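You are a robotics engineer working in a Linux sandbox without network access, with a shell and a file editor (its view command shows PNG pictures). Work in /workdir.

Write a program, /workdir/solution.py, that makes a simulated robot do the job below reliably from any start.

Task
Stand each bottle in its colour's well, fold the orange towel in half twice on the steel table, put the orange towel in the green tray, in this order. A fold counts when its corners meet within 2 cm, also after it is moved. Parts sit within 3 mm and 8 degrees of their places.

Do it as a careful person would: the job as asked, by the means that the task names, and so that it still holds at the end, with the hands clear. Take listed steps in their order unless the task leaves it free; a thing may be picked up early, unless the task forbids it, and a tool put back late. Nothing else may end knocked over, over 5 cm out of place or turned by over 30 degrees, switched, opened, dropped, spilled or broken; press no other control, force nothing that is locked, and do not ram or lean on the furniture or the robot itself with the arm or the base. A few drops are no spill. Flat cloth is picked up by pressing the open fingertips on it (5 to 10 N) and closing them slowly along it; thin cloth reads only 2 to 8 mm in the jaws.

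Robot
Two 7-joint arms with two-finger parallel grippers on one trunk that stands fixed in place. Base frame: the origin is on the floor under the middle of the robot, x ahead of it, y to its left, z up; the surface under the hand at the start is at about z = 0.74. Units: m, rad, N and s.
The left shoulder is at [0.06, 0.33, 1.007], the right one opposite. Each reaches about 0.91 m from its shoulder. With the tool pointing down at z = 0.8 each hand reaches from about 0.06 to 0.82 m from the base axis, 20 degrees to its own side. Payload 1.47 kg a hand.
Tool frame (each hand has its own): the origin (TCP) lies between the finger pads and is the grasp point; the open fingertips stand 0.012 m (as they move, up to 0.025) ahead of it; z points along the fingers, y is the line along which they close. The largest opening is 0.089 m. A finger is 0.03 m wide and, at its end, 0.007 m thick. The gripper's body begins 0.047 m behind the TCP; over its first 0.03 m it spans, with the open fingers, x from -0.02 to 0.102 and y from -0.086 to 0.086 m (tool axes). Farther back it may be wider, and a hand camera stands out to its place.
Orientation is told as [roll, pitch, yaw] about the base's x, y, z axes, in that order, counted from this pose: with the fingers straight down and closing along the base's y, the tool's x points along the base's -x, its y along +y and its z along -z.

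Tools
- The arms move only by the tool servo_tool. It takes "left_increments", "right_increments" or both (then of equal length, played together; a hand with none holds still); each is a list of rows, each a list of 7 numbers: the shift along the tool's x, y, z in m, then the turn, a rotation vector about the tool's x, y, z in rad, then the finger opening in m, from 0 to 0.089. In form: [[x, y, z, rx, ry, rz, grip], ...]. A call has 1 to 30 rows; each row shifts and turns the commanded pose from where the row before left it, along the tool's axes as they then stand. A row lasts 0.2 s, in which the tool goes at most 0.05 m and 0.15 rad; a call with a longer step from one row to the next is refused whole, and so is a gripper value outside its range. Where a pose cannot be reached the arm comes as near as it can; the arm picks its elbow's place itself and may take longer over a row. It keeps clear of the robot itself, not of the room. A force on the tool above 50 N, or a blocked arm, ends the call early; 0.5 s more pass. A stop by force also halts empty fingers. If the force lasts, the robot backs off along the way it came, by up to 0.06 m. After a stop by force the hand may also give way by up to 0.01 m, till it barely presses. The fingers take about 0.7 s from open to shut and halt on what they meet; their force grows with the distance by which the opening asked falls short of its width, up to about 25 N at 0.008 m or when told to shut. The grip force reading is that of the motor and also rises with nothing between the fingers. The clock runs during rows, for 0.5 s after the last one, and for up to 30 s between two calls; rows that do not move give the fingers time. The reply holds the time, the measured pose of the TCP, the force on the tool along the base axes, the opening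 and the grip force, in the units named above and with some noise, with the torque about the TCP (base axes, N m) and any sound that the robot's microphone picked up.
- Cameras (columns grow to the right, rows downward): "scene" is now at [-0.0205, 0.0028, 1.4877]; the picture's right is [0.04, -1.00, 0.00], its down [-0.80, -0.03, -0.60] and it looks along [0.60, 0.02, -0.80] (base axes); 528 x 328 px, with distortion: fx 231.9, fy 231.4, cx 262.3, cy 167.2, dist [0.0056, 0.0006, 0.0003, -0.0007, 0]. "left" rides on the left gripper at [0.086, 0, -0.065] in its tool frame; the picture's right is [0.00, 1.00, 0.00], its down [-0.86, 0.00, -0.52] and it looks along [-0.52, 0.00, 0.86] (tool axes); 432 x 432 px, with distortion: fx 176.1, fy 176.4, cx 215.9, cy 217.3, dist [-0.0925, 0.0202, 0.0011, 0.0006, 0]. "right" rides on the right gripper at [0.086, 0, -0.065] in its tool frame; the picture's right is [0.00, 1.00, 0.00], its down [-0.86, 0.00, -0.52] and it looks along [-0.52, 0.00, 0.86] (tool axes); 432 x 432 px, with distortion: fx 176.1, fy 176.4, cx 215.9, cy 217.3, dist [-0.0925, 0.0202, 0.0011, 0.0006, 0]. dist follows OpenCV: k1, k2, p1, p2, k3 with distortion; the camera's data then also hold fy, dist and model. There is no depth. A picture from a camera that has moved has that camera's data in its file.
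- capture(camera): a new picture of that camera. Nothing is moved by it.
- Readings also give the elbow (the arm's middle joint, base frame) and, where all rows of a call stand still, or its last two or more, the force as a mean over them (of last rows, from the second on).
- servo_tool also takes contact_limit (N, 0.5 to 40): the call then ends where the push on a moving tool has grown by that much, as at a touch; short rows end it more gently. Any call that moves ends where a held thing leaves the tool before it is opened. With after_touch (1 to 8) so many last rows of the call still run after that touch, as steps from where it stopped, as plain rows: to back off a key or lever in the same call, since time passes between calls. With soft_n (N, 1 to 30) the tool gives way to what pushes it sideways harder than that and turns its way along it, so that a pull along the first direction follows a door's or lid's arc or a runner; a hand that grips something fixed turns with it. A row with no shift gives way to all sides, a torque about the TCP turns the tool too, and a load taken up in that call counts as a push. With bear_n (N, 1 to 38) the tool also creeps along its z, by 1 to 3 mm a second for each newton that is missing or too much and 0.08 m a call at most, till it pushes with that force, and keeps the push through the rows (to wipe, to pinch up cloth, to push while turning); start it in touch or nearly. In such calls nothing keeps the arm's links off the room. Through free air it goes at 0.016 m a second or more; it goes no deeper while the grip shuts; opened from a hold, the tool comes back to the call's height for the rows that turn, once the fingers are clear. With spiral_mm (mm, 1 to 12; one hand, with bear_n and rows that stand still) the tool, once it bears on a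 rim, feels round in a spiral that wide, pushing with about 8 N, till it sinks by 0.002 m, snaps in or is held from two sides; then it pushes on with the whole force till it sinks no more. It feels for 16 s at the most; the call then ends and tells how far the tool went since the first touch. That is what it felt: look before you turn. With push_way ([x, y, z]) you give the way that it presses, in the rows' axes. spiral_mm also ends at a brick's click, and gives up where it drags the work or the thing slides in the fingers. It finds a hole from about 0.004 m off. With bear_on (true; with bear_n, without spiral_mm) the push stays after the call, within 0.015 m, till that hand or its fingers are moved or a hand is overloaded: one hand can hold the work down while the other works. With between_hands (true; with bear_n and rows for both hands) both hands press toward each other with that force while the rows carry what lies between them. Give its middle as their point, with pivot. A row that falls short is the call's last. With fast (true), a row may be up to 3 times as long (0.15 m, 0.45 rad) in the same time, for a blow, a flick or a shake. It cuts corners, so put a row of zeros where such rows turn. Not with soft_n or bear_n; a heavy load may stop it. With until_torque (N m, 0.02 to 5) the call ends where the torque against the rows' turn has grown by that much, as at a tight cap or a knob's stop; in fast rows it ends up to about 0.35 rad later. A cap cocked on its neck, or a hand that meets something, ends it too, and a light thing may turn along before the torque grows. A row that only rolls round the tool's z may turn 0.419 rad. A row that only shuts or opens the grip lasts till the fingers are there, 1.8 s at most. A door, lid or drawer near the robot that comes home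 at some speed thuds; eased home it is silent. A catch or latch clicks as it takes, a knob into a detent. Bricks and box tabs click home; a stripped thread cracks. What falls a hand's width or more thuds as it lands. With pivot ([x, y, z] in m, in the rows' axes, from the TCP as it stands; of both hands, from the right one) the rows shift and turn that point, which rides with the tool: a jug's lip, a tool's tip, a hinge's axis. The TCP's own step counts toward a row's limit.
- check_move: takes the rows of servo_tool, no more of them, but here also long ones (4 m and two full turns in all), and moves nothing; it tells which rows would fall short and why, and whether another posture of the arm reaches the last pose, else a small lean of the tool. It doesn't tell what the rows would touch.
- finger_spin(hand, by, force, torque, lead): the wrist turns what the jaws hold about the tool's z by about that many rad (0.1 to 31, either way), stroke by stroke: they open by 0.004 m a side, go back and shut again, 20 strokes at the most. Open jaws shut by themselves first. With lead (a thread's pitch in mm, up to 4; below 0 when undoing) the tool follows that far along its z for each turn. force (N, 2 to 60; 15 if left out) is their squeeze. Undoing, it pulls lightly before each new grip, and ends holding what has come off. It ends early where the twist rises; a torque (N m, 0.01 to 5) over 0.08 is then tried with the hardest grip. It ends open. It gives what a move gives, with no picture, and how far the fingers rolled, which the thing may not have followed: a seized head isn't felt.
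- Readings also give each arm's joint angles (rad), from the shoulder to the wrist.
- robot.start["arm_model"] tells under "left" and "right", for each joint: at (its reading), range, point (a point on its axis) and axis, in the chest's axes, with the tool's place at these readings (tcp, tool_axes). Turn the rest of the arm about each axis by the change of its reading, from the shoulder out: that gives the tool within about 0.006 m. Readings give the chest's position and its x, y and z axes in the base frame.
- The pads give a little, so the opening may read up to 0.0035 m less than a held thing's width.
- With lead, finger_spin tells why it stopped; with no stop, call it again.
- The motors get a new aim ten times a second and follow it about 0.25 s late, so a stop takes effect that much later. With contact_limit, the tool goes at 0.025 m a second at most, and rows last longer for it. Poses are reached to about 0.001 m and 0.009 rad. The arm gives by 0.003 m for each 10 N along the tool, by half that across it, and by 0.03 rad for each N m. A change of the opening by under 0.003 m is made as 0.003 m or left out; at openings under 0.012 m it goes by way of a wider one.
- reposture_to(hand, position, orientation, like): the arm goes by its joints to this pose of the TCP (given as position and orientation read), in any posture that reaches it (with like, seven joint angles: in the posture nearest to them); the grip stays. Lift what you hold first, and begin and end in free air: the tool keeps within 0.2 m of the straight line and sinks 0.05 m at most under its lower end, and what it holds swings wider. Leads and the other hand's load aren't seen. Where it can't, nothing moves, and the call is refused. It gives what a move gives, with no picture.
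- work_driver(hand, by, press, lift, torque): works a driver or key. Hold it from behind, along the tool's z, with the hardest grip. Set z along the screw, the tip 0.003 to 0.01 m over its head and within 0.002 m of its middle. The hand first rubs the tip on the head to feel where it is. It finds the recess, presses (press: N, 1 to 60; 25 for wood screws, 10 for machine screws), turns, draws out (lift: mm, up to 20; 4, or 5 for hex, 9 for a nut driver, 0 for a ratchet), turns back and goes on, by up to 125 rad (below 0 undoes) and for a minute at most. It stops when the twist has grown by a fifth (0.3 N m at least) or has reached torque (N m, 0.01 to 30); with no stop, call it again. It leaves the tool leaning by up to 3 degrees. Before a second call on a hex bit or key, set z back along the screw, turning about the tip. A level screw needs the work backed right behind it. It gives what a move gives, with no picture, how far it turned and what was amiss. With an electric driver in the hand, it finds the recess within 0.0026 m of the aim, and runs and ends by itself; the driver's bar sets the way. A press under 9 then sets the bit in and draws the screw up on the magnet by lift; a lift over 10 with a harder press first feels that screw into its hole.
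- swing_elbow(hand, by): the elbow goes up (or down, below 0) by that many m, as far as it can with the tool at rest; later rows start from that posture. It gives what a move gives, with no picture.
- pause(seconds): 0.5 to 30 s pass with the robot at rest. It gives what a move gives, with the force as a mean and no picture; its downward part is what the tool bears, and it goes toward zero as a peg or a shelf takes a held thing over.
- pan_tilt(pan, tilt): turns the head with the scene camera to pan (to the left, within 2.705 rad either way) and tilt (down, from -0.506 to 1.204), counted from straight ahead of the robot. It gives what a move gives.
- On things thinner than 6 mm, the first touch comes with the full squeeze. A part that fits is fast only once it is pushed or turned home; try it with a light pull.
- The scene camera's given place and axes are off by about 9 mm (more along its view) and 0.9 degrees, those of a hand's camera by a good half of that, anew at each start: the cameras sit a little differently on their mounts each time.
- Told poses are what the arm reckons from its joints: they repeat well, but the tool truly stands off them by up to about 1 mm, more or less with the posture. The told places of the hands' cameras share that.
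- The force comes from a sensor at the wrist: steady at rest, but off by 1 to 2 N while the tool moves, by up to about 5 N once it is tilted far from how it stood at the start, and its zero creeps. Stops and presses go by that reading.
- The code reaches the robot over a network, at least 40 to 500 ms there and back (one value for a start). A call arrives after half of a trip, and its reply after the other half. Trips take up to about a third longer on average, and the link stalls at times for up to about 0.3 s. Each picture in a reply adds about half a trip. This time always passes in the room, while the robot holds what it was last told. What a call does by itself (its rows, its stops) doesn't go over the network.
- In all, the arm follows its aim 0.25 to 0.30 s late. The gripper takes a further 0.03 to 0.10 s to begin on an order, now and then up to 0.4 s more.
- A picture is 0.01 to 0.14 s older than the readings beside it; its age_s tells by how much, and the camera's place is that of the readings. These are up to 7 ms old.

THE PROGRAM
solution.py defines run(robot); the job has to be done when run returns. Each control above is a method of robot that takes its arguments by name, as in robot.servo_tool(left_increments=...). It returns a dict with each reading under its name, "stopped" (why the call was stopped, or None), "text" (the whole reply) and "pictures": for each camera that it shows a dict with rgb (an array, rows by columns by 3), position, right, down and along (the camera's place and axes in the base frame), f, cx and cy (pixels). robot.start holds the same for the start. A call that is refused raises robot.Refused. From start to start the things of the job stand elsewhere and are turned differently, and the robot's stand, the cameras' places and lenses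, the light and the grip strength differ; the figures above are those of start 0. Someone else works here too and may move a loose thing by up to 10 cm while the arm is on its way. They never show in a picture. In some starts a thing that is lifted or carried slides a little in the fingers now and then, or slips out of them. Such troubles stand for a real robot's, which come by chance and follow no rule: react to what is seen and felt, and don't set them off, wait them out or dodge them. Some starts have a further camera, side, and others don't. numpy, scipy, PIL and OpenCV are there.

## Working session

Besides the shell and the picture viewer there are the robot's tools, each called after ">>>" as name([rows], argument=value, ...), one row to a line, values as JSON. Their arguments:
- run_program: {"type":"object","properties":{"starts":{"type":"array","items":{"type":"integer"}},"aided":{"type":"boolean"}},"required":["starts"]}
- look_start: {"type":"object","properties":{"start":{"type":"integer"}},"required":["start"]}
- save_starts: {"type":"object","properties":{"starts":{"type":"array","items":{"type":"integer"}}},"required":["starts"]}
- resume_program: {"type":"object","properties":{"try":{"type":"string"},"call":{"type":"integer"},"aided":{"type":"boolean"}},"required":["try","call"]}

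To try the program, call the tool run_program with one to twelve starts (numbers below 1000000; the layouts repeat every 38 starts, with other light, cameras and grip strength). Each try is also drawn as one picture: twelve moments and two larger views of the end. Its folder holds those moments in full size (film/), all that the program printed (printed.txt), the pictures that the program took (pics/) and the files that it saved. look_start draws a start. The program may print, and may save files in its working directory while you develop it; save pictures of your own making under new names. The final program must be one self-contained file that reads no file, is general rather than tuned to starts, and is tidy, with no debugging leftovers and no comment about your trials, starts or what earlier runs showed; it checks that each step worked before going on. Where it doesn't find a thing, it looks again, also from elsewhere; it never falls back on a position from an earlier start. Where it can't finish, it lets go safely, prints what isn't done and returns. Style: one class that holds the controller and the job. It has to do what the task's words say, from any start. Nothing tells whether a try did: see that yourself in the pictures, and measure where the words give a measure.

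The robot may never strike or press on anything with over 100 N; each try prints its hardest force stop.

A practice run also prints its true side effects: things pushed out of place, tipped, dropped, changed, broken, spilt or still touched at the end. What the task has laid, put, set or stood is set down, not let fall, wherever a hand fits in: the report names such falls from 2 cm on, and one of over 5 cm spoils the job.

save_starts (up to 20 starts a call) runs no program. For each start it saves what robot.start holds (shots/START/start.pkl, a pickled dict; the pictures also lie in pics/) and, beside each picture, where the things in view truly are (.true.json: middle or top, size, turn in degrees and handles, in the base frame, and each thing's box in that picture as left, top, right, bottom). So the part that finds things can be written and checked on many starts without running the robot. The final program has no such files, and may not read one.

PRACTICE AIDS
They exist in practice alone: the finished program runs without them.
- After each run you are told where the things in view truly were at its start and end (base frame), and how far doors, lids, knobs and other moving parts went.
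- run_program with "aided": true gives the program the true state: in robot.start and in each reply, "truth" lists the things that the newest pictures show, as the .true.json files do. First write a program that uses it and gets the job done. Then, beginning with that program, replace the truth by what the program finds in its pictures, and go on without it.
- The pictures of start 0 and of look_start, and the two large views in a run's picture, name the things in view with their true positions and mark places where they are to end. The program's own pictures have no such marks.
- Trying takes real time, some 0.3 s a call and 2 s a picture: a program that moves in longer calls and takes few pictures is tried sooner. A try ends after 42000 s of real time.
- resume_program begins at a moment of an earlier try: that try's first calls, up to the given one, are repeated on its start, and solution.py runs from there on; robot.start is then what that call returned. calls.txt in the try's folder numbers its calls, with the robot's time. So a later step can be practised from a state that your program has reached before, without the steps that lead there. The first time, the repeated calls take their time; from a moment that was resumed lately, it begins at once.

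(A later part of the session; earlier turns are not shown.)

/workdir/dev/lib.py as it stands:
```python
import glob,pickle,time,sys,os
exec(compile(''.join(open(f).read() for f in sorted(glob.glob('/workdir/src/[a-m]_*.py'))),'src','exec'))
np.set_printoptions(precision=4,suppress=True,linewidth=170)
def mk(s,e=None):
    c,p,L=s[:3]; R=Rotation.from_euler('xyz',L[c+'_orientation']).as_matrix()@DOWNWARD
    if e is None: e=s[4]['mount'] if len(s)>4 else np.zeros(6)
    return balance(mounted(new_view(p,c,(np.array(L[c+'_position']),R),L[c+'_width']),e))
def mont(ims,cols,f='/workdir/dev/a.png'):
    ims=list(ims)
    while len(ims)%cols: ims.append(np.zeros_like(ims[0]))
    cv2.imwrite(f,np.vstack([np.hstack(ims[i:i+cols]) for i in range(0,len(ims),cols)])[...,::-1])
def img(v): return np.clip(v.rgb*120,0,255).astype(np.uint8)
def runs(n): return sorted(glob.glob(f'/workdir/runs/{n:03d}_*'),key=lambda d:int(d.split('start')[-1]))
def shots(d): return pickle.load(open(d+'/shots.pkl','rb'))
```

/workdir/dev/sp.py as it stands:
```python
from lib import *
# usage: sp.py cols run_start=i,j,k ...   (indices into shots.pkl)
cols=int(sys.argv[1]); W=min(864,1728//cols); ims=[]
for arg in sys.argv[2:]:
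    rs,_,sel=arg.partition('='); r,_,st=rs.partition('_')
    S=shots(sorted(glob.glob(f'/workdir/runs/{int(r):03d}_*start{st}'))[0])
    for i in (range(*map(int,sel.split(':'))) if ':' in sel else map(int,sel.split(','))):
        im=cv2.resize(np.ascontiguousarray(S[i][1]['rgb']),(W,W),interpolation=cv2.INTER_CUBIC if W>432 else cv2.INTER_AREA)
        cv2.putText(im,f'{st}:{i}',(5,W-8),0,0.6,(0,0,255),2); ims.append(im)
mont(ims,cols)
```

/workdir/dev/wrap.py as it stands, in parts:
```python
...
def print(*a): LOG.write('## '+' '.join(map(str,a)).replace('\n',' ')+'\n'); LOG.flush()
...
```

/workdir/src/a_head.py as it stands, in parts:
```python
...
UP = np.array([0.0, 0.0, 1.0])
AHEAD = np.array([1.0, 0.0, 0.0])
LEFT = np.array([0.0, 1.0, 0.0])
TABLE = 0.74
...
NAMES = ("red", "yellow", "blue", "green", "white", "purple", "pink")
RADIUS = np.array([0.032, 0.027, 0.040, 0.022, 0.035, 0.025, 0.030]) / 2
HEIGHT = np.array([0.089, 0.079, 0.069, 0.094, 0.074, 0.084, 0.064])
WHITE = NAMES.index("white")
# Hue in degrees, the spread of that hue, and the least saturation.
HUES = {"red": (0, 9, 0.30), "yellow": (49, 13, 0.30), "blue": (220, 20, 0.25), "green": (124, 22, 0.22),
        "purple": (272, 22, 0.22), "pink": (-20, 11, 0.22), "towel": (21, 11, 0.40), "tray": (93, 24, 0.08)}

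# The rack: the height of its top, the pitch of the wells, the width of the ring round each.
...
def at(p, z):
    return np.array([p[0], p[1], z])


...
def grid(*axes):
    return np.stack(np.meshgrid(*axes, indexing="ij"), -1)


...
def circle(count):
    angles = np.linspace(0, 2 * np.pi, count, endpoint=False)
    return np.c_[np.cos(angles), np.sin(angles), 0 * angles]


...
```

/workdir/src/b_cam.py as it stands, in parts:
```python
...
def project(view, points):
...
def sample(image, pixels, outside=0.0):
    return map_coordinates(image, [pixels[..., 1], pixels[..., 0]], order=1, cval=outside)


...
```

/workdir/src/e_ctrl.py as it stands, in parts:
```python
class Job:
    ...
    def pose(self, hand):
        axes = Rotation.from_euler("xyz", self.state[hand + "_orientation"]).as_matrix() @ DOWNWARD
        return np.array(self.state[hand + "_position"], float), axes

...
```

View /workdir/dev/a.png

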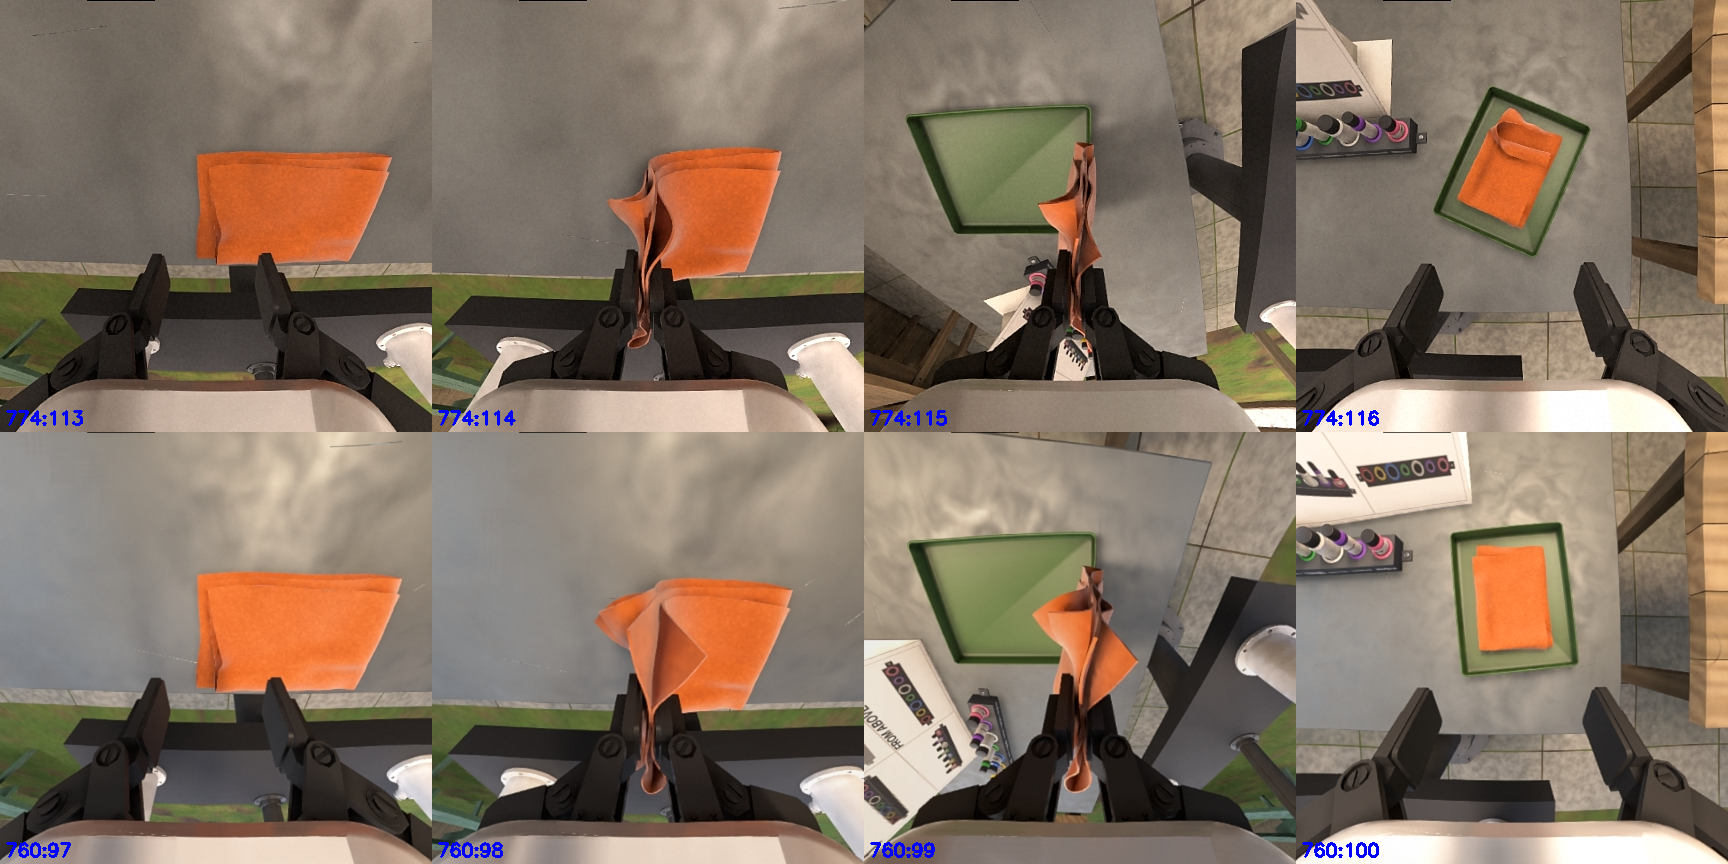

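```bash
cd /workdir; for d in $(ls -d runs/017_* | sort -t t -k3 -n); do echo $d; grep -h "CYCLE\|free[2-6]" $d/printed.txt $d/log.txt 2>/dev/null | cut -c1-170; done | head -120; cat dev/corn.py
```

```text
runs/017_start37
TOWEL free2 [[.506,.129,.746],[.512,.134,.744],[.513,.135,.743],[.51,.131,.741]] 0.765 0.27 d [ 2  5  5  7  8 10]
CYCLE 4 kind 0 D 0.047 F 6 goal -0.4 rmax 0.35 q 0.058 w 0.0084 ok True [0.846 0.856 0.832 0.821]
TOWEL free4 [[.506,.126,.757],[.509,.129,.75],[.508,.132,.742],[.504,.129,.741]] 0.768 0.26 d [ 5  8  9 10 16 16]
CYCLE 5 kind 0 D 0.047 F 8 goal 0.0 rmax 0.35 q 0.07 w 0.0064 ok True [0.849 0.854 0.827 0.822]
TOWEL free5 [[.509,.138,.749],[.511,.14,.744],[.51,.143,.743],[.509,.139,.741]] 0.766 0.27 d [3 4 5 6 8 8]
CYCLE 6 kind 0 D 0.047 F 8 goal -0.4 rmax 0.2 q 0.058 w 0.0088 ok True [0.846 0.854 0.83  0.824]
TOWEL free6 [[.508,.133,.757],[.506,.136,.747],[.505,.135,.742],[.503,.133,.741]] 0.768 0.26 d [ 3  5  7 11 15 17]
CYCLE 3 kind 0 D 0.047 F 10 goal 0.0 rmax 0.35 q 0.058 w 0.008 ok True [0.851 0.849 0.821 0.818]
TOWEL free3 [[.511,-.388,.755],[.511,-.389,.747],[.511,-.394,.746],[.514,-.392,.745]] 0.766 0.27 d [ 4  5  5  8 11 11]
runs/017_start75
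TOWEL free2 [[.507,.148,.747],[.514,.152,.744],[.515,.154,.743],[.514,.149,.741]] 0.769 0.27 d [ 2  4  5  9  9 11]
CYCLE 4 kind 1 D 0.047 F 6 goal 0.0 rmax 0.35 q 0.07 w 0.0084 ok True [0.847 0.842 0.829 0.82 ]
TOWEL free4 [[.507,.125,.746],[.514,.123,.744],[.512,.126,.743],[.513,.12,.741]] 0.766 0.27 d [4 4 6 6 8 9]
CYCLE 5 kind 1 D 0.047 F 8 goal -0.4 rmax 0.35 q 0.07 w 0.0084 ok True [0.845 0.839 0.826 0.818]
TOWEL free5 [[.509,.098,.75],[.514,.098,.744],[.512,.101,.742],[.514,.096,.741]] 0.765 0.27 d [ 4  4  5  8  9 10]
CYCLE 6 kind 1 D 0.047 F 10 goal -0.4 rmax 0.35 q 0.07 w 0.008 ok True [0.847 0.838 0.822 0.814]
TOWEL free6 [[.507,.07,.752],[.51,.069,.744],[.51,.072,.742],[.512,.067,.741]] 0.766 0.27 d [ 4  4  5  9 11 12]
CYCLE 3 kind 1 D 0.047 F 8 goal -0.4 rmax 0.35 q 0.058 w 0.008 ok True [0.846 0.848 0.825 0.814]
TOWEL free3 [[.54,-.392,.751],[.54,-.394,.748],[.538,-.395,.746],[.542,-.392,.745]] 0.769 0.27 d [3 4 4 5 6 6]
runs/017_start113
TOWEL free2 [[.513,.125,.746],[.514,.129,.744],[.516,.132,.743],[.516,.127,.741]] 0.765 0.27 d [4 4 5 5 6 8]
CYCLE 4 kind 2 D 0.047 F 6 goal 0.0 rmax 0.35 q 0.07 w 0.008 ok True [0.848 0.846 0.831 0.822]
TOWEL free4 [[.516,.124,.746],[.516,.124,.744],[.515,.129,.742],[.517,.124,.741]] 0.765 0.27 d [2 3 5 5 5 6]
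CYCLE 5 kind 2 D 0.047 F 8 goal -0.4 rmax 0.2 q 0.058 w 0.0072 ok True [0.848 0.85  0.82  0.814]
TOWEL free5 [[.516,.12,.745],[.514,.121,.744],[.514,.126,.742],[.516,.122,.741]] 0.764 0.27 d [2 4 4 5 5 7]
CYCLE 6 kind 2 D 0.047 F 10 goal 0.0 rmax 0.35 q 0.058 w 0.0083 ok True [0.849 0.847 0.821 0.813]
TOWEL free6 [[.517,.116,.745],[.514,.117,.744],[.514,.119,.742],[.518,.115,.741]] 0.764 0.27 d [3 3 4 5 5 6]
CYCLE 3 kind 2 D 0.047 F 8 goal 0.0 rmax 0.2 q 0.07 w 0.0088 ok True [0.844 0.849 0.832 0.818]
TOWEL free3 [[.511,-.38,.749],[.512,-.384,.748],[.513,-.384,.746],[.518,-.379,.745]] 0.768 0.27 d [2 4 5 7 8 8]
runs/017_start151
TOWEL free2 [[.505,.151,.748],[.513,.155,.744],[.511,.157,.743],[.511,.151,.741]] 0.77 0.27 d [ 3  5  6  9 10 10]
CYCLE 4 kind 3 D 0.047 F 8 goal 0.0 rmax 0.35 q 0.058 w 0.0076 ok True [0.847 0.851 0.825 0.818]
TOWEL free4 [[.505,.154,.748],[.514,.155,.744],[.51,.158,.742],[.512,.153,.741]] 0.767 0.28 d [ 4  5  5  9 10 10]
CYCLE 5 kind 3 D 0.047 F 10 goal -0.4 rmax 0.2 q 0.07 w 0.0083 ok True [0.845 0.845 0.826 0.821]
TOWEL free5 [[.508,.151,.753],[.515,.151,.744],[.511,.156,.742],[.514,.151,.741]] 0.765 0.27 d [ 3  6  7 11 12 13]
CYCLE 6 kind 3 D 0.047 F 8 goal 0.0 rmax 0.35 q 0.07 w 0.0083 ok True [0.845 0.837 0.825 0.816]
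TOWEL free6 [[.506,.146,.756],[.511,.146,.744],[.508,.15,.742],[.512,.144,.741]] 0.766 0.27 d [ 4  5  7 13 15 16]
CYCLE 3 kind 3 D 0.047 F 8 goal -0.4 rmax 0.2 q 0.058 w 0.0089 ok True [0.847 0.848 0.824 0.814]
TOWEL free3 [[.511,-.392,.75],[.512,-.39,.748],[.51,-.393,.746],[.516,-.387,.745]] 0.769 0.27 d [3 4 4 6 9 9]
runs/017_start189
TOWEL free2 [[.513,.13,.746],[.517,.134,.744],[.516,.136,.743],[.516,.131,.741]] 0.766 0.27 d [2 4 5 6 6 7]
CYCLE 4 kind 4 D 0.047 F 10 goal 0.0 rmax 0.2 q 0.058 w 0.0071 ok True [0.848 0.85  0.822 0.817]
TOWEL free4 [[.514,.133,.757],[.515,.135,.755],[.511,.14,.741],[.512,.136,.741]] 0.766 0.26 d [ 3  4 14 15 16 18]
CYCLE 5 kind 4 D 0.047 F 8 goal -0.4 rmax 0.2 q 0.058 w 0.0084 ok True [0.85  0.851 0.824 0.818]
TOWEL free5 [[.514,.139,.758],[.514,.14,.757],[.512,.144,.743],[.513,.14,.741]] 0.768 0.26 d [ 1  5 15 16 16 17]
CYCLE 6 kind 4 D 0.047 F 6 goal 0.0 rmax 0.35 q 0.07 w 0.012 ok True [0.843 0.855 0.838 0.824]
TOWEL free6 [[.511,.14,.744],[.512,.14,.743],[.509,.148,.741],[.431,.011,.741]] 0.767 0.26 d [  1   9   9 152 152 158]
runs/017_start227
TOWEL free2 [[.504,.154,.746],[.508,.159,.744],[.51,.159,.743],[.508,.155,.741]] 0.768 0.28 d [2 5 5 6 7 8]
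CYCLE 4 kind 5 D 0.047 F 8 goal 0.0 rmax 0.35 q 0.07 w 0.0083 ok True [0.84  0.847 0.83  0.822]
TOWEL free4 [[.503,.136,.751],[.507,.135,.747],[.507,.137,.742],[.504,.133,.741]] 0.768 0.26 d [ 5  5  6  7 10 10]
CYCLE 5 kind 5 D 0.047 F 8 goal 0.0 rmax 0.35 q 0.058 w 0.0076 ok True [0.849 0.85  0.822 0.812]
TOWEL free5 [[.504,.115,.752],[.507,.114,.749],[.506,.118,.742],[.505,.113,.741]] 0.766 0.26 d [ 4  5  8  8 11 11]
CYCLE 6 kind 5 D 0.047 F 10 goal -0.4 rmax 0.35 q 0.07 w 0.0063 ok True [0.848 0.846 0.831 0.818]
TOWEL free6 [[.512,.098,.745],[.508,.122,.743],[.509,.121,.742],[.511,.118,.741]] 0.766 0.26 d [ 2  4  5 20 23 24]
CYCLE 3 kind 5 D 0.047 F 6 goal -0.4 rmax 0.2 q 0.07 w 0.0092 ok True [0.845 0.819 0.817 0.812]
TOWEL free3 [[.514,-.382,.749],[.515,-.382,.747],[.517,-.382,.746],[.52,-.381,.745]] 0.774 0.26 d [2 2 3 4 5 7]
runs/017_start265
TOWEL free2 [[.508,.129,.746],[.516,.134,.744],[.515,.135,.743],[.513,.13,.741]] 0.77 0.27 d [ 2  6  6  7 10 10]
CYCLE 4 kind 0 D 0.058 F 8 goal 0.0 rmax 0.35 q 0.058 w 0.0136 ok False [0.845 0.832 0.828 0.741]
TOWEL free4 [[.509,.111,.766],[.506,.119,.745],[.505,.121,.742],[.507,.116,.741]] 0.777 0.26 d [ 4  5  5 23 26 26]
CYCLE 5 kind 0 D 0.058 F 8 goal -0.4 rmax 0.35 q 0.07 w 0.0047 ok True [0.847 0.847 0.844 0.806]
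TOWEL free5 [[.507,.103,.752],[.51,.103,.744],[.508,.106,.742],[.506,.102,.741]] 0.767 0.26 d [ 4  5  5  9 10 11]
CYCLE 6 kind 0 D 0.058 F 6 goal -0.4 rmax 0.35 q 0.058 w 0.0124 ok True [0.851 0.848 0.829 0.823]
TOWEL free6 [[.507,.089,.758],[.506,.091,.744],[.504,.097,.741],[.508,.091,.741]] 0.767 0.26 d [ 4  7  7 14 17 19]
CYCLE 3 kind 0 D 0.058 F 6 goal 0.0 rmax 0.35 q 0.07 w 0.0059 ok True [0.851 0.841 0.828 0.815]
TOWEL free3 [[.53,-.38,.752],[.532,-.378,.746],[.532,-.386,.746],[.537,-.381,.745]] 0.771 0.26 d [ 6  7  7  8  9 10]
runs/017_start303
TOWEL free2 [[.51,.152,.746],[.515,.157,.744],[.514,.159,.743],[.514,.153,.741]] 0.767 0.27 d [2 5 6 6 7 9]
CYCLE 4 kind 1 D 0.058 F 6 goal -0.4 rmax 0.35 q 0.058 w 0.0076 ok True [0.849 0.851 0.824 0.82 ]
TOWEL free4 [[.511,.118,.752],[.515,.118,.744],[.512,.12,.742],[.513,.116,.741]] 0.767 0.27 d [ 4  4  4  9 10 11]
CYCLE 5 kind 1 D 0.058 F 8 goal -0.4 rmax 0.35 q 0.058 w 0.0059 ok True [0.852 0.853 0.821 0.816]
TOWEL free5 [[.516,.095,.751],[.517,.093,.744],[.509,.094,.743],[.508,.087,.741]] 0.761 0.26 d [ 7  7  8 11 11 15]
CYCLE 6 kind 1 D 0.058 F 10 goal -0.4 rmax 0.35 q 0.07 w 0.0087 ok True [0.825 0.823 0.815 0.811]
TOWEL free6 [[.512,.072,.744],[.515,.065,.743],[.507,.066,.742],[.509,.059,.741]] 0.76 0.26 d [ 7  8  8  8  9 14]
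CYCLE 3 kind 1 D 0.058 F 6 goal -0.4 rmax 0.35 q 0.07 w 0.0095 ok True [0.823 0.823 0.819 0.813]
TOWEL free3 [[.529,-.385,.746],[.535,-.382,.746],[.535,-.39,.745],[.548,-.391,.745]] 0.767 0.27 d [ 7  8  8 13 16 20]
runs/017_start341
TOWEL free2 [[.517,.124,.747],[.519,.13,.745],[.517,.133,.743],[.517,.128,.741]] 0.765 0.27 d [ 4  5  5  7  7 10]
CYCLE 4 kind 2 D 0.058 F 8 goal 0.0 rmax 0.35 q 0.058 w 0.0073 ok True [0.847 0.847 0.821 0.817]
TOWEL free4 [[.529,.084,.747],[.525,.107,.749],[.519,.111,.742],[.519,.108,.741]] 0.774 0.27 d [ 3 10 10 23 27 29]
CYCLE 5 kind 2 D 0.058 F 8 goal -0.4 rmax 0.35 q 0.058 w 0.0059 ok True [0.857 0.86  0.822 0.816]
TOWEL free5 [[.523,.04,.75],[.52,.049,.765],[.506,.104,.741],[.513,.095,.741]] 0.77 0.25 d [11 18 52 57 62 67]
runs/017_start379
TOWEL free2 [[.507,.148,.747],[.513,.151,.744],[.513,.153,.743],[.513,.147,.741]] 0.767 0.27 d [2 5 6 7 9 9]
CYCLE 4 kind 3 D 0.058 F 6 goal 0.0 rmax 0.2 q 0.058 w 0.012 ok True [0.853 0.826 0.822 0.817]
TOWEL free4 [[.509,.139,.745],[.513,.138,.743],[.51,.138,.742],[.512,.133,.741]] 0.768 0.27 d [3 3 5 5 5 8]
CYCLE 5 kind 3 D 0.058 F 10 goal -0.4 rmax 0.2 q 0.07 w 0.0092 ok True [0.851 0.813 0.811 0.803]
TOWEL free5 [[.507,.126,.746],[.511,.123,.743],[.507,.123,.742],[.511,.12,.741]] 0.764 0.27 d [4 4 5 5 6 9]
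CYCLE 6 kind 3 D 0.058 F 6 goal -0.4 rmax 0.2 q 0.058 w 0.0076 ok True [0.833 0.829 0.822 0.816]
TOWEL free6 [[.498,.126,.745],[.503,.125,.743],[.504,.123,.742],[.514,.12,.741]] 0.766 0.27 d [ 2  5  7 10 12 18]
CYCLE 3 kind 3 D 0.058 F 6 goal -0.4 rmax 0.35 q 0.058 w 0.0108 ok False [0.863 0.823 0.823 0.741]
TOWEL free3 [[.505,.125,.76],[.499,.126,.742],[.503,.124,.741],[.517,.115,.741]] 0.772 0.26 d [ 5 17 19 19 21 25]
runs/017_start417
TOWEL free2 [[.508,.132,.746],[.514,.136,.744],[.514,.138,.743],[.513,.133,.741]] 0.766 0.27 d [2 4 5 7 7 9]
CYCLE 4 kind 4 D 0.058 F 8 goal -0.4 rmax 0.2 q 0.058 w 0.0067 ok True [0.847 0.852 0.823 0.818]
TOWEL free4 [[.508,.12,.762],[.51,.123,.759],[.508,.129,.742],[.509,.127,.741]] 0.766 0.26 d [ 2  5 18 18 22 22]
CYCLE 5 kind 4 D 0.058 F 8 goal 0.0 rmax 0.35 q 0.058 w 0.0077 ok True [0.85  0.849 0.82  0.814]
TOWEL free5 [[.51,.116,.748],[.512,.116,.745],[.513,.123,.742],[.515,.117,.741]] 0.763 0.27 d [ 4  5  6  8  9 10]
CYCLE 6 kind 4 D 0.058 F 10 goal -0.4 rmax 0.35 q 0.058 w 0.0061 ok True [0.849 0.848 0.818 0.812]
TOWEL free6 [[.507,.119,.766],[.51,.117,.758],[.511,.119,.745],[.511,.117,.741]] 0.768 0.26 d [ 4  9 13 17 21 25]
CYCLE 3 kind 4 D 0.058 F 6 goal -0.4 rmax 0.35 q 0.07 w 0.0058 ok True [0.862 0.851 0.83  0.815]
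TOWEL free3 [[.503,-.386,.754],[.507,-.382,.749],[.504,-.381,.745],[.521,-.374,.745]] 0.773 0.27 d [ 5  8 10 17 18 23]
runs/017_start455
TOWEL free2 [[.51,.144,.747],[.515,.148,.744],[.515,.15,.743],[.515,.144,.741]] 0.765 0.27 d [2 5 6 7 8 9]
CYCLE 4 kind 5 D 0.058 F 8 goal 0.0 rmax 0.35 q 0.07 w 0.0084 ok True [0.848 0.841 0.83  0.819]
TOWEL free4 [[.51,.116,.756],[.513,.115,.751],[.509,.119,.742],[.507,.114,.741]] 0.768 0.26 d [ 5  6 11 12 14 15]
CYCLE 5 kind 5 D 0.058 F 6 goal -0.4 rmax 0.2 q 0.07 w 0.0048 ok True [0.868 0.832 0.817 0.811]
TOWEL free5 [[.509,.102,.745],[.512,.1,.744],[.508,.099,.743],[.504,.091,.741]] 0.767 0.26 d [ 4  4  4  9 12 13]
CYCLE 6 kind 5 D 0.058 F 10 goal -0.4 rmax 0.2 q 0.058 w 0.0064 ok True [0.837 0.828 0.821 0.814]
TOWEL free6 [[.502,.082,.749],[.5,.08,.742],[.502,.079,.741],[.49,.069,.741]] 0.771 0.25 d [ 2  8  9 15 16 19]
CYCLE 3 kind 5 D 0.058 F 10 goal 0.0 rmax 0.2 q 0.058 w 0.0052 ok True [0.832 0.824 0.821 0.814]
TOWEL free3 [[.524,-.391,.747],[.525,-.394,.746],[.527,-.396,.745],[.538,-.405,.745]] 0.777 0.25 d [ 3  3  6 14 17 20]
import sys,re,glob,numpy as np
run=int(sys.argv[1]); tags=sys.argv[2].split(',')
for d in sorted(glob.glob(f'/workdir/runs/{run:03d}_*'),key=lambda d:int(d.split('start')[-1])):
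    out=['%4s'%d.split('start')[-1]]
    for l in open(d+'/log.txt'):
        t=l.split()
        if t[0]=='TOWEL' and t[1] in tags:
            C=np.array(eval(t[2])); C=np.round((C-C.mean(0))*1000).astype(int)
            out.append(t[1]+' '+' '.join('xyz'[k]+','.join('%d'%x for x in C[:,k]) for k in ((0,1,2) if 'hang' in t[1] else (0,1))))
    print(' | '.join(out))
```

```bash
cd /workdir/dev; grep "pic.*take_bottle" ../runs/019_start774/log.txt | head -12 | tr '\n' ';'; python3 sp.py 4 19_760=29,30,32,33,35,38,39,44,57,58,60,63
```

```text
43 pic16 right look<take_bottle;45 pic17 right look<take_bottle;47 pic18 right look<take_bottle;49 pic19 right look<take_bottle;67 pic26 left look<take_bottle;79 pic31 left look<take_bottle;91 pic36 left look<take_bottle;104 pic41 left look<take_bottle;116 pic46 left look<take_bottle;118 pic47 left look<take_bottle;120 pic48 left look<take_bottle;122 pic49 left look<take_bottle;
```

View /workdir/dev/a.png

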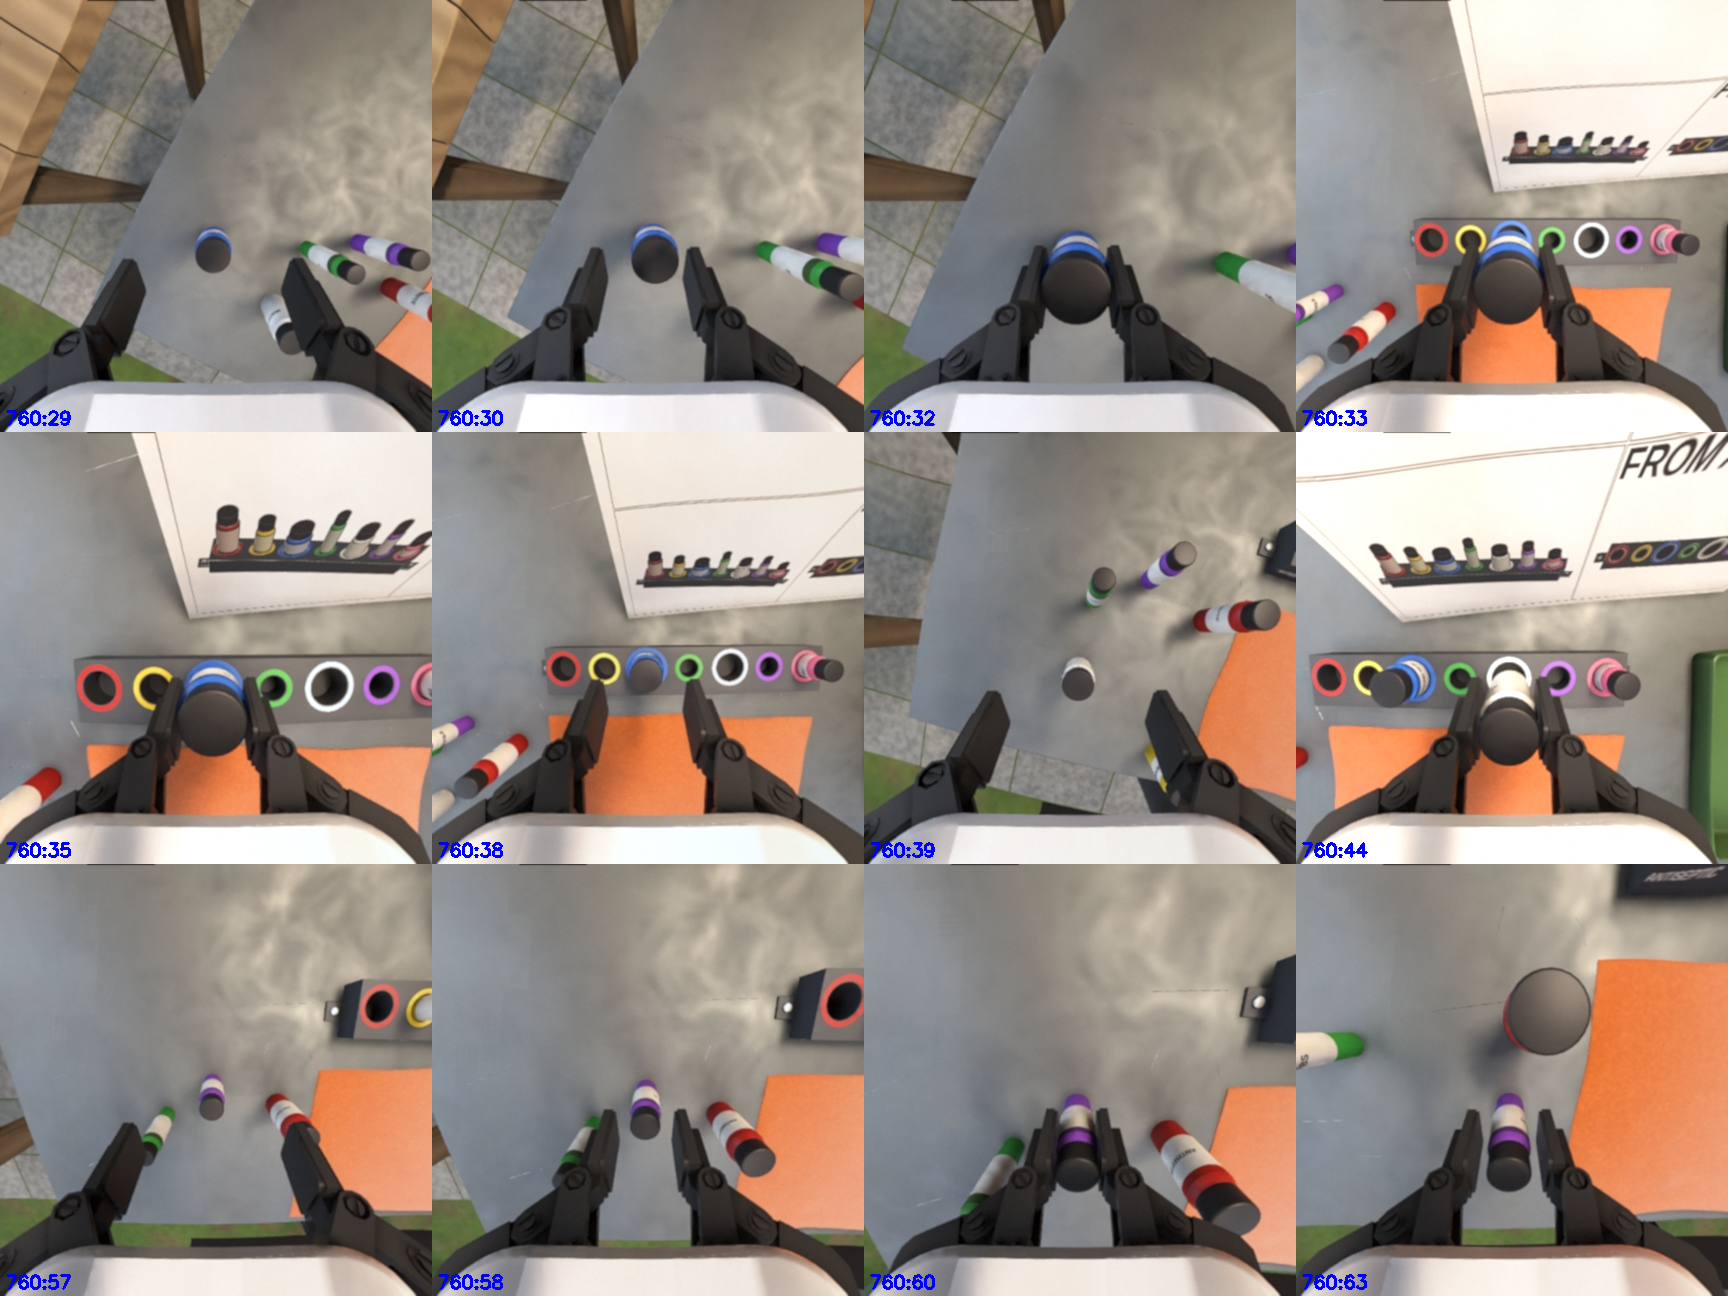

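```bash
cd /workdir/dev; cat > t12.py <<'E'
from lib import *
S=shots(runs(19)[1]); ims=[]
print([t for t in S[20][3] if 'bottle' in t['name']][0])
sel=[i for i,s in enumerate(S) if s[4]['where'][1:2]==['take_bottle']]
done=set()
for i in sel:
    s=S[i]; k=s[4]['locals']['k']; v=mk(s)
    if k in done or abs(v.width-2*RADIUS[k]-.012)>.003 or v.pose[0][2]>.822: continue
    done.add(k)
    t=[t for t in s[3] if t['name'].startswith(NAMES[k])][0]; foot=at(t['centre'],TABLE); r,h=RADIUS[k],HEIGHT[k]
    c=project(v,foot+UP*h*.6).astype(int); Z=4; o=c-[54,54]
    im=cv2.resize(img(v)[o[1]:o[1]+108,o[0]:o[0]+108],None,fx=Z,fy=Z,interpolation=cv2.INTER_CUBIC)
    for z,rr in((0,r),(.027,r),(h-.026,r),(h-.016,r),(h-.016,.8*r),(h,.8*r)):
        for p in project(v,foot+UP*z+circle(24)*rr): cv2.circle(im,tuple(((p-o+.5)*Z).astype(int)),1,(0,255,255),-1)
    ims.append(im)
mont(ims,4)
E
python3 t12.py
```

```text
{'name': 'red care bottle', 'centre': [0.631, 0.233, 0.784], 'size': [0.032, 0.032, 0.089], 'yaw': -14.0, 'tilt': 0, 'foot_top_z': [0.74, 0.829]}
```

View /workdir/dev/a.png

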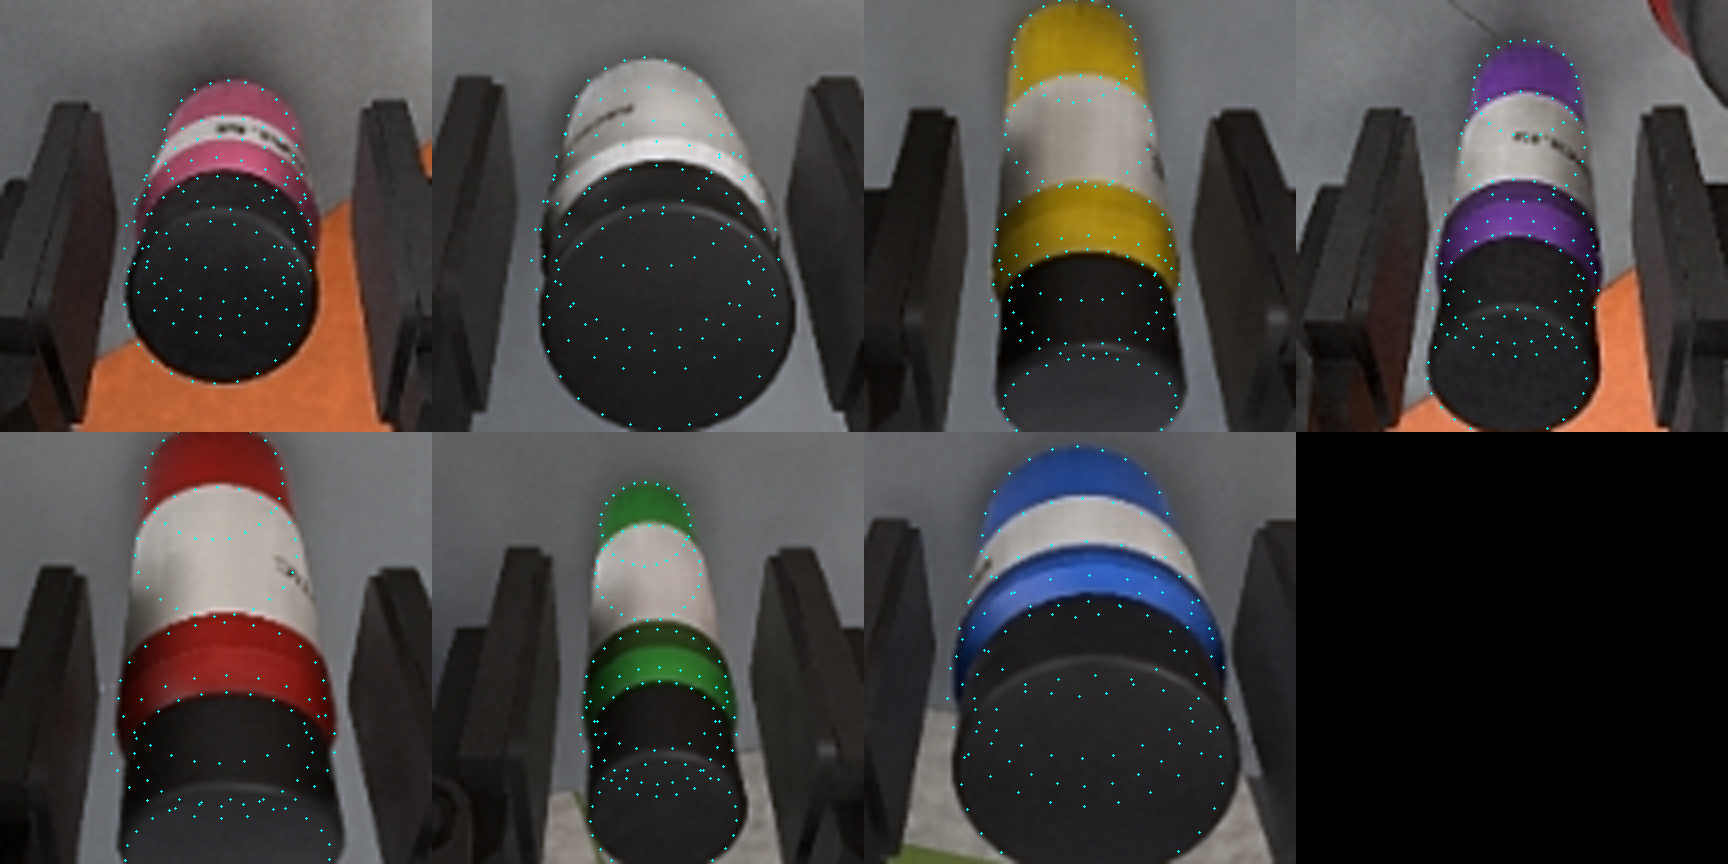

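```bash
cd /workdir; grep -c spiral runs/019_start7*/log.txt; grep spiral runs/019_start774/log.txt | cut -c1-420; cat >> src/c_bottle.py <<'E'


def edge_strength(view, points, tangents, blur):
    """How strong an edge runs along each tangent, from 0 to 1, and whether the point is in sight."""
    if blur not in view.masks:
        smooth = cv2.GaussianBlur(np.sqrt(view.rgb + 0.02), (0, 0), blur)
        dx, dy = (cv2.Sobel(smooth, -1, *way, ksize=1) * np.hypot(blur, 1) for way in ((1, 0), (0, 1)))
        view.masks[blur] = (dx * dx).sum(2), (dx * dy).sum(2), (dy * dy).sum(2)
    pixels = project(view, points)
    a, b = np.moveaxis(project(view, points + 0.0005 * tangents) - pixels, -1, 0)
    xx, xy, yy = (sample(image, pixels) for image in view.masks[blur])
    across = (b * b * xx - 2 * a * b * xy + a * a * yy) / (a * a + b * b + 1e-12)
    strength = np.sqrt(np.maximum(2 * across - xx - yy, 0))
    return strength / (strength + 0.25), sample(view.clear, pixels)


def contour_score(view, k, feet, axes, blur, hidden=0.0):
    """How well the edges of bottle k show at each of these poses; `hidden` of its height is inside a well."""
    r, h = RADIUS[k], HEIGHT[k]
    bands = [(t, r) for t in (0.0, LABEL, h - 0.026)[:1 if k == WHITE else 3] if t >= hidden] + [(h - CAPH, CAP * r)]
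    marks = [(t, radius, angle, 1) for t, radius in bands for angle in np.linspace(-1.1, 1.1, 7)]
    marks += [(h - CHAM, CAP * r, angle, 1) for angle in np.pi + np.linspace(-1.3, 1.3, 11)]
    flanks = [(t, r) for t in np.linspace(hidden + 0.004, h - 0.026, 4)] + [(h - 0.008, CAP * r), (h - 0.004, CAP * r)]
    marks += [(t, radius, angle, 0) for t, radius in flanks for angle in (-1.4, 1.4)]
    t, radius, angle, round_ = np.array(marks).T
    side = np.cross(axes, view.at - feet)
    side /= np.linalg.norm(side, axis=1, keepdims=True)
    frames = np.stack([axes, np.cross(side, axes), side], 1)
    points = feet[:, None] + np.c_[t, radius * np.cos(angle), radius * np.sin(angle)] @ frames
    tangents = np.c_[1 - round_, -round_ * np.sin(angle), round_ * np.cos(angle)] @ frames
    strength, seen = edge_strength(view, points, tangents, blur)
    return ((strength - 0.2) * seen).mean(1) / 0.4


def fit_contour(view, k, placed, spans, hidden=0.0):
    """Search these spans, in mm, for the pose at which the bottle's edges fit best: (score, foot, axis).

    `placed` turns rows of offsets into feet and axes.
    """
    offsets = grid(*[np.arange(-span, span + 0.1, 2.0) for span in spans]).reshape(-1, len(spans))
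    moves = grid(*[[-1, 0, 1]] * len(spans)).reshape(-1, len(spans))
    for step, blur, kept in ((1, 1.5, 12), (1, 0.8, 8), (0.5, 0.8, 4), (0.5, 0.8, 2), (0.25, 0.8, 2), (0.25, 0.8, 1), (0, 0.8, 1)):
        scores = contour_score(view, k, *placed(offsets / 1000), blur, hidden)
        offsets = np.unique((offsets[np.argsort(-scores)[:kept], None] + moves * step).reshape(-1, len(spans)), axis=0)
    feet, axes = placed(offsets / 1000)
    return scores.max(), feet[0], axes[0]


def fit_standing(view, k, foot, span=12):
    return fit_contour(view, k, lambda d: (foot + d @ [AHEAD, LEFT], UP + 0 * d[:, :1]), (span, span))


def fit_held(view, k, held, spans=(8, 16, 20)):
    """The pose in the tool's axes of a bottle that may have slid and turned between the pads: (score, foot, axis)."""
    place, axes = view.pose
    foot, axis = held
    across = np.cross(LEFT, axis)

    def placed(d):
        turned = axis - across * d[:, 2:] / HEIGHT[k]
        turned /= np.linalg.norm(turned, axis=1, keepdims=True)
        return place + (foot + across * (d[:, :1] + d[:, 2:]) + axis * d[:, 1:2]) @ axes.T, turned @ axes.T

    score, foot, axis = fit_contour(view, k, placed, spans)
    return score, (foot - place) @ axes, axis @ axes
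E
python3 - <<'E'
f='/workdir/src/a_head.py'; s=open(f).read()
s=s.replace('WHITE = NAMES.index("white")\n','WHITE = NAMES.index("white")\nLABEL = 0.027                   # the height at which a label begins\nCAP = 0.82                      # the radius of a cap, as a share of its bottle\'s\nCAPH, CHAM = 0.016, 0.0005\n')
open(f,'w').write(s)
E
cd dev; cat > t13.py <<'E'
from lib import *
import lib
data=[]
for d in runs(19):
    S=shots(d)
    for i,s in enumerate(S):
        if s[4]['where'][1:2]==['take_bottle']:
            k=s[4]['locals']['k']; t=[t for t in s[3] if t['name'].startswith(NAMES[k])][0]
            data.append((k,mk(s),at(t['centre'],TABLE),d[-3:],i))
if len(sys.argv)>1:
  for cap,caph,cham in [(.8,.016,0),(.82,.016,0),(.84,.016,0),(.82,.016,.001),(.84,.016,.001),(.86,.016,.001),(.84,.016,.002),(.84,.017,.001),(.84,.015,.001),(.84,.018,.001)]:
    lib.CAP,lib.CAPH,lib.CHAM=cap,caph,cham
    sc=np.array([(k,fit_standing(v,k,f,2)[0]) for k,v,f,_,_ in data if v.pose[0][2]<.822])
    print(cap,caph,cham,np.array([sc[sc[:,0]==k,1].mean() for k in range(7)]).round(3),sc[:,1].mean().round(3))
else:
  for k,v,f,d,i in data:
    t=time.time(); sc,F,_=fit_standing(v,k,f); t=time.time()-t
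    false=max(fit_standing(v,k,f+o)[0] for o in circle(4)*.045)
    print(d,i,NAMES[k][:3],'z%.3f w%.3f'%(v.pose[0][2],v.width),'%.2f false %.2f'%(sc,false),((F-f)[:2]*1000).round(1),end=' | ' if v.width>2*RADIUS[k]+.003 else '\n')
E
python3 t13.py g
```

```text
runs/019_start760/log.txt:1
runs/019_start774/log.txt:1
59 101 fingers<seat_bottle r {'bear_n': 6, 'spiral_mm': 5} p[0.6865, -0.2161, 0.8023] F[0.2, -0.6, 1.1] M[0.1, 0.09, 0.06] w0.0300 g27 q[0.1, 0.6, 0.1, 1.9, -0.6, 0.2, 0.7] stopped in row 3 (right hand): it sank and bears again, or is held from two sides; the com  chest position: [0.0, 0.0002, 1.0071] chest axes: [[1.0, 0.0, 0.0], [0.0, 1.0, 0.0], [0.0, 0.0, 1.0]] head pan, tilt: [-0.124, 0.949] stopped in row 3 (rig
0.8 0.016 0 [0.864 0.735 0.679 0.768 0.661 0.793 0.733] 0.745
0.82 0.016 0 [0.849 0.724 0.741 0.766 0.785 0.786 0.772] 0.776
0.84 0.016 0 [0.828 0.697 0.769 0.754 0.852 0.757 0.783] 0.78
0.82 0.016 0.001 [0.819 0.697 0.67  0.718 0.665 0.788 0.742] 0.728
0.84 0.016 0.001 [0.837 0.717 0.746 0.727 0.804 0.789 0.782] 0.775
0.86 0.016 0.001 [0.834 0.716 0.78  0.724 0.865 0.776 0.79 ] 0.788
0.84 0.016 0.002 [0.686 0.601 0.635 0.625 0.67  0.736 0.741] 0.674
0.84 0.017 0.001 [0.761 0.666 0.758 0.69  0.826 0.747 0.787] 0.753
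0.84 0.015 0.001 [0.865 0.717 0.723 0.778 0.767 0.799 0.768] 0.775
0.84 0.018 0.001 [0.722 0.589 0.757 0.668 0.841 0.674 0.786] 0.724
```

```bash
cd /workdir; sed -i 's/CAP \* r/r - NECK/g' src/c_bottle.py; sed -i 's/^CAP = .*/NECK = 0.0025                   # by how much the radius of a cap is less than that of its bottle/' src/a_head.py; cd dev; sed -i 's/lib.CAP,/lib.NECK,/; s/for cap,caph,cham in \[.*\]:/for cap,caph,cham in [(a,b,c) for a in (.002,.0025,.003) for b in (.014,.015,.016) for c in (0,.0007)]:/' t13.py; python3 t13.py g
```

```text
0.002 0.014 0 [0.852 0.721 0.635 0.831 0.802 0.784 0.762] 0.772
0.002 0.014 0.0007 [0.895 0.721 0.713 0.784 0.849 0.789 0.778] 0.794
0.002 0.015 0 [0.814 0.721 0.62  0.818 0.786 0.785 0.761] 0.761
0.002 0.015 0.0007 [0.875 0.745 0.703 0.789 0.844 0.803 0.784] 0.796
0.002 0.016 0 [0.737 0.671 0.591 0.766 0.757 0.757 0.754] 0.724
0.002 0.016 0.0007 [0.804 0.725 0.676 0.743 0.83  0.79  0.781] 0.77
0.0025 0.014 0 [0.883 0.695 0.72  0.761 0.848 0.753 0.754] 0.777
0.0025 0.014 0.0007 [0.877 0.645 0.762 0.664 0.839 0.718 0.743] 0.753
0.0025 0.015 0 [0.877 0.734 0.719 0.782 0.856 0.784 0.773] 0.793
0.0025 0.015 0.0007 [0.891 0.704 0.77  0.693 0.856 0.76  0.763] 0.78
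0.0025 0.016 0 [0.821 0.727 0.711 0.759 0.861 0.793 0.782] 0.785
0.0025 0.016 0.0007 [0.853 0.723 0.764 0.69  0.866 0.778 0.781] 0.785
0.003 0.014 0 [0.848 0.641 0.742 0.655 0.755 0.669 0.68 ] 0.713
0.003 0.014 0.0007 [0.796 0.568 0.742 0.535 0.672 0.6   0.644] 0.649
0.003 0.015 0 [0.876 0.708 0.761 0.683 0.796 0.727 0.711] 0.753
0.003 0.015 0.0007 [0.843 0.638 0.767 0.572 0.723 0.66  0.672] 0.696
0.003 0.016 0 [0.859 0.734 0.768 0.691 0.822 0.766 0.733] 0.771
0.003 0.016 0.0007 [0.841 0.68  0.78  0.586 0.768 0.709 0.701] 0.725
```

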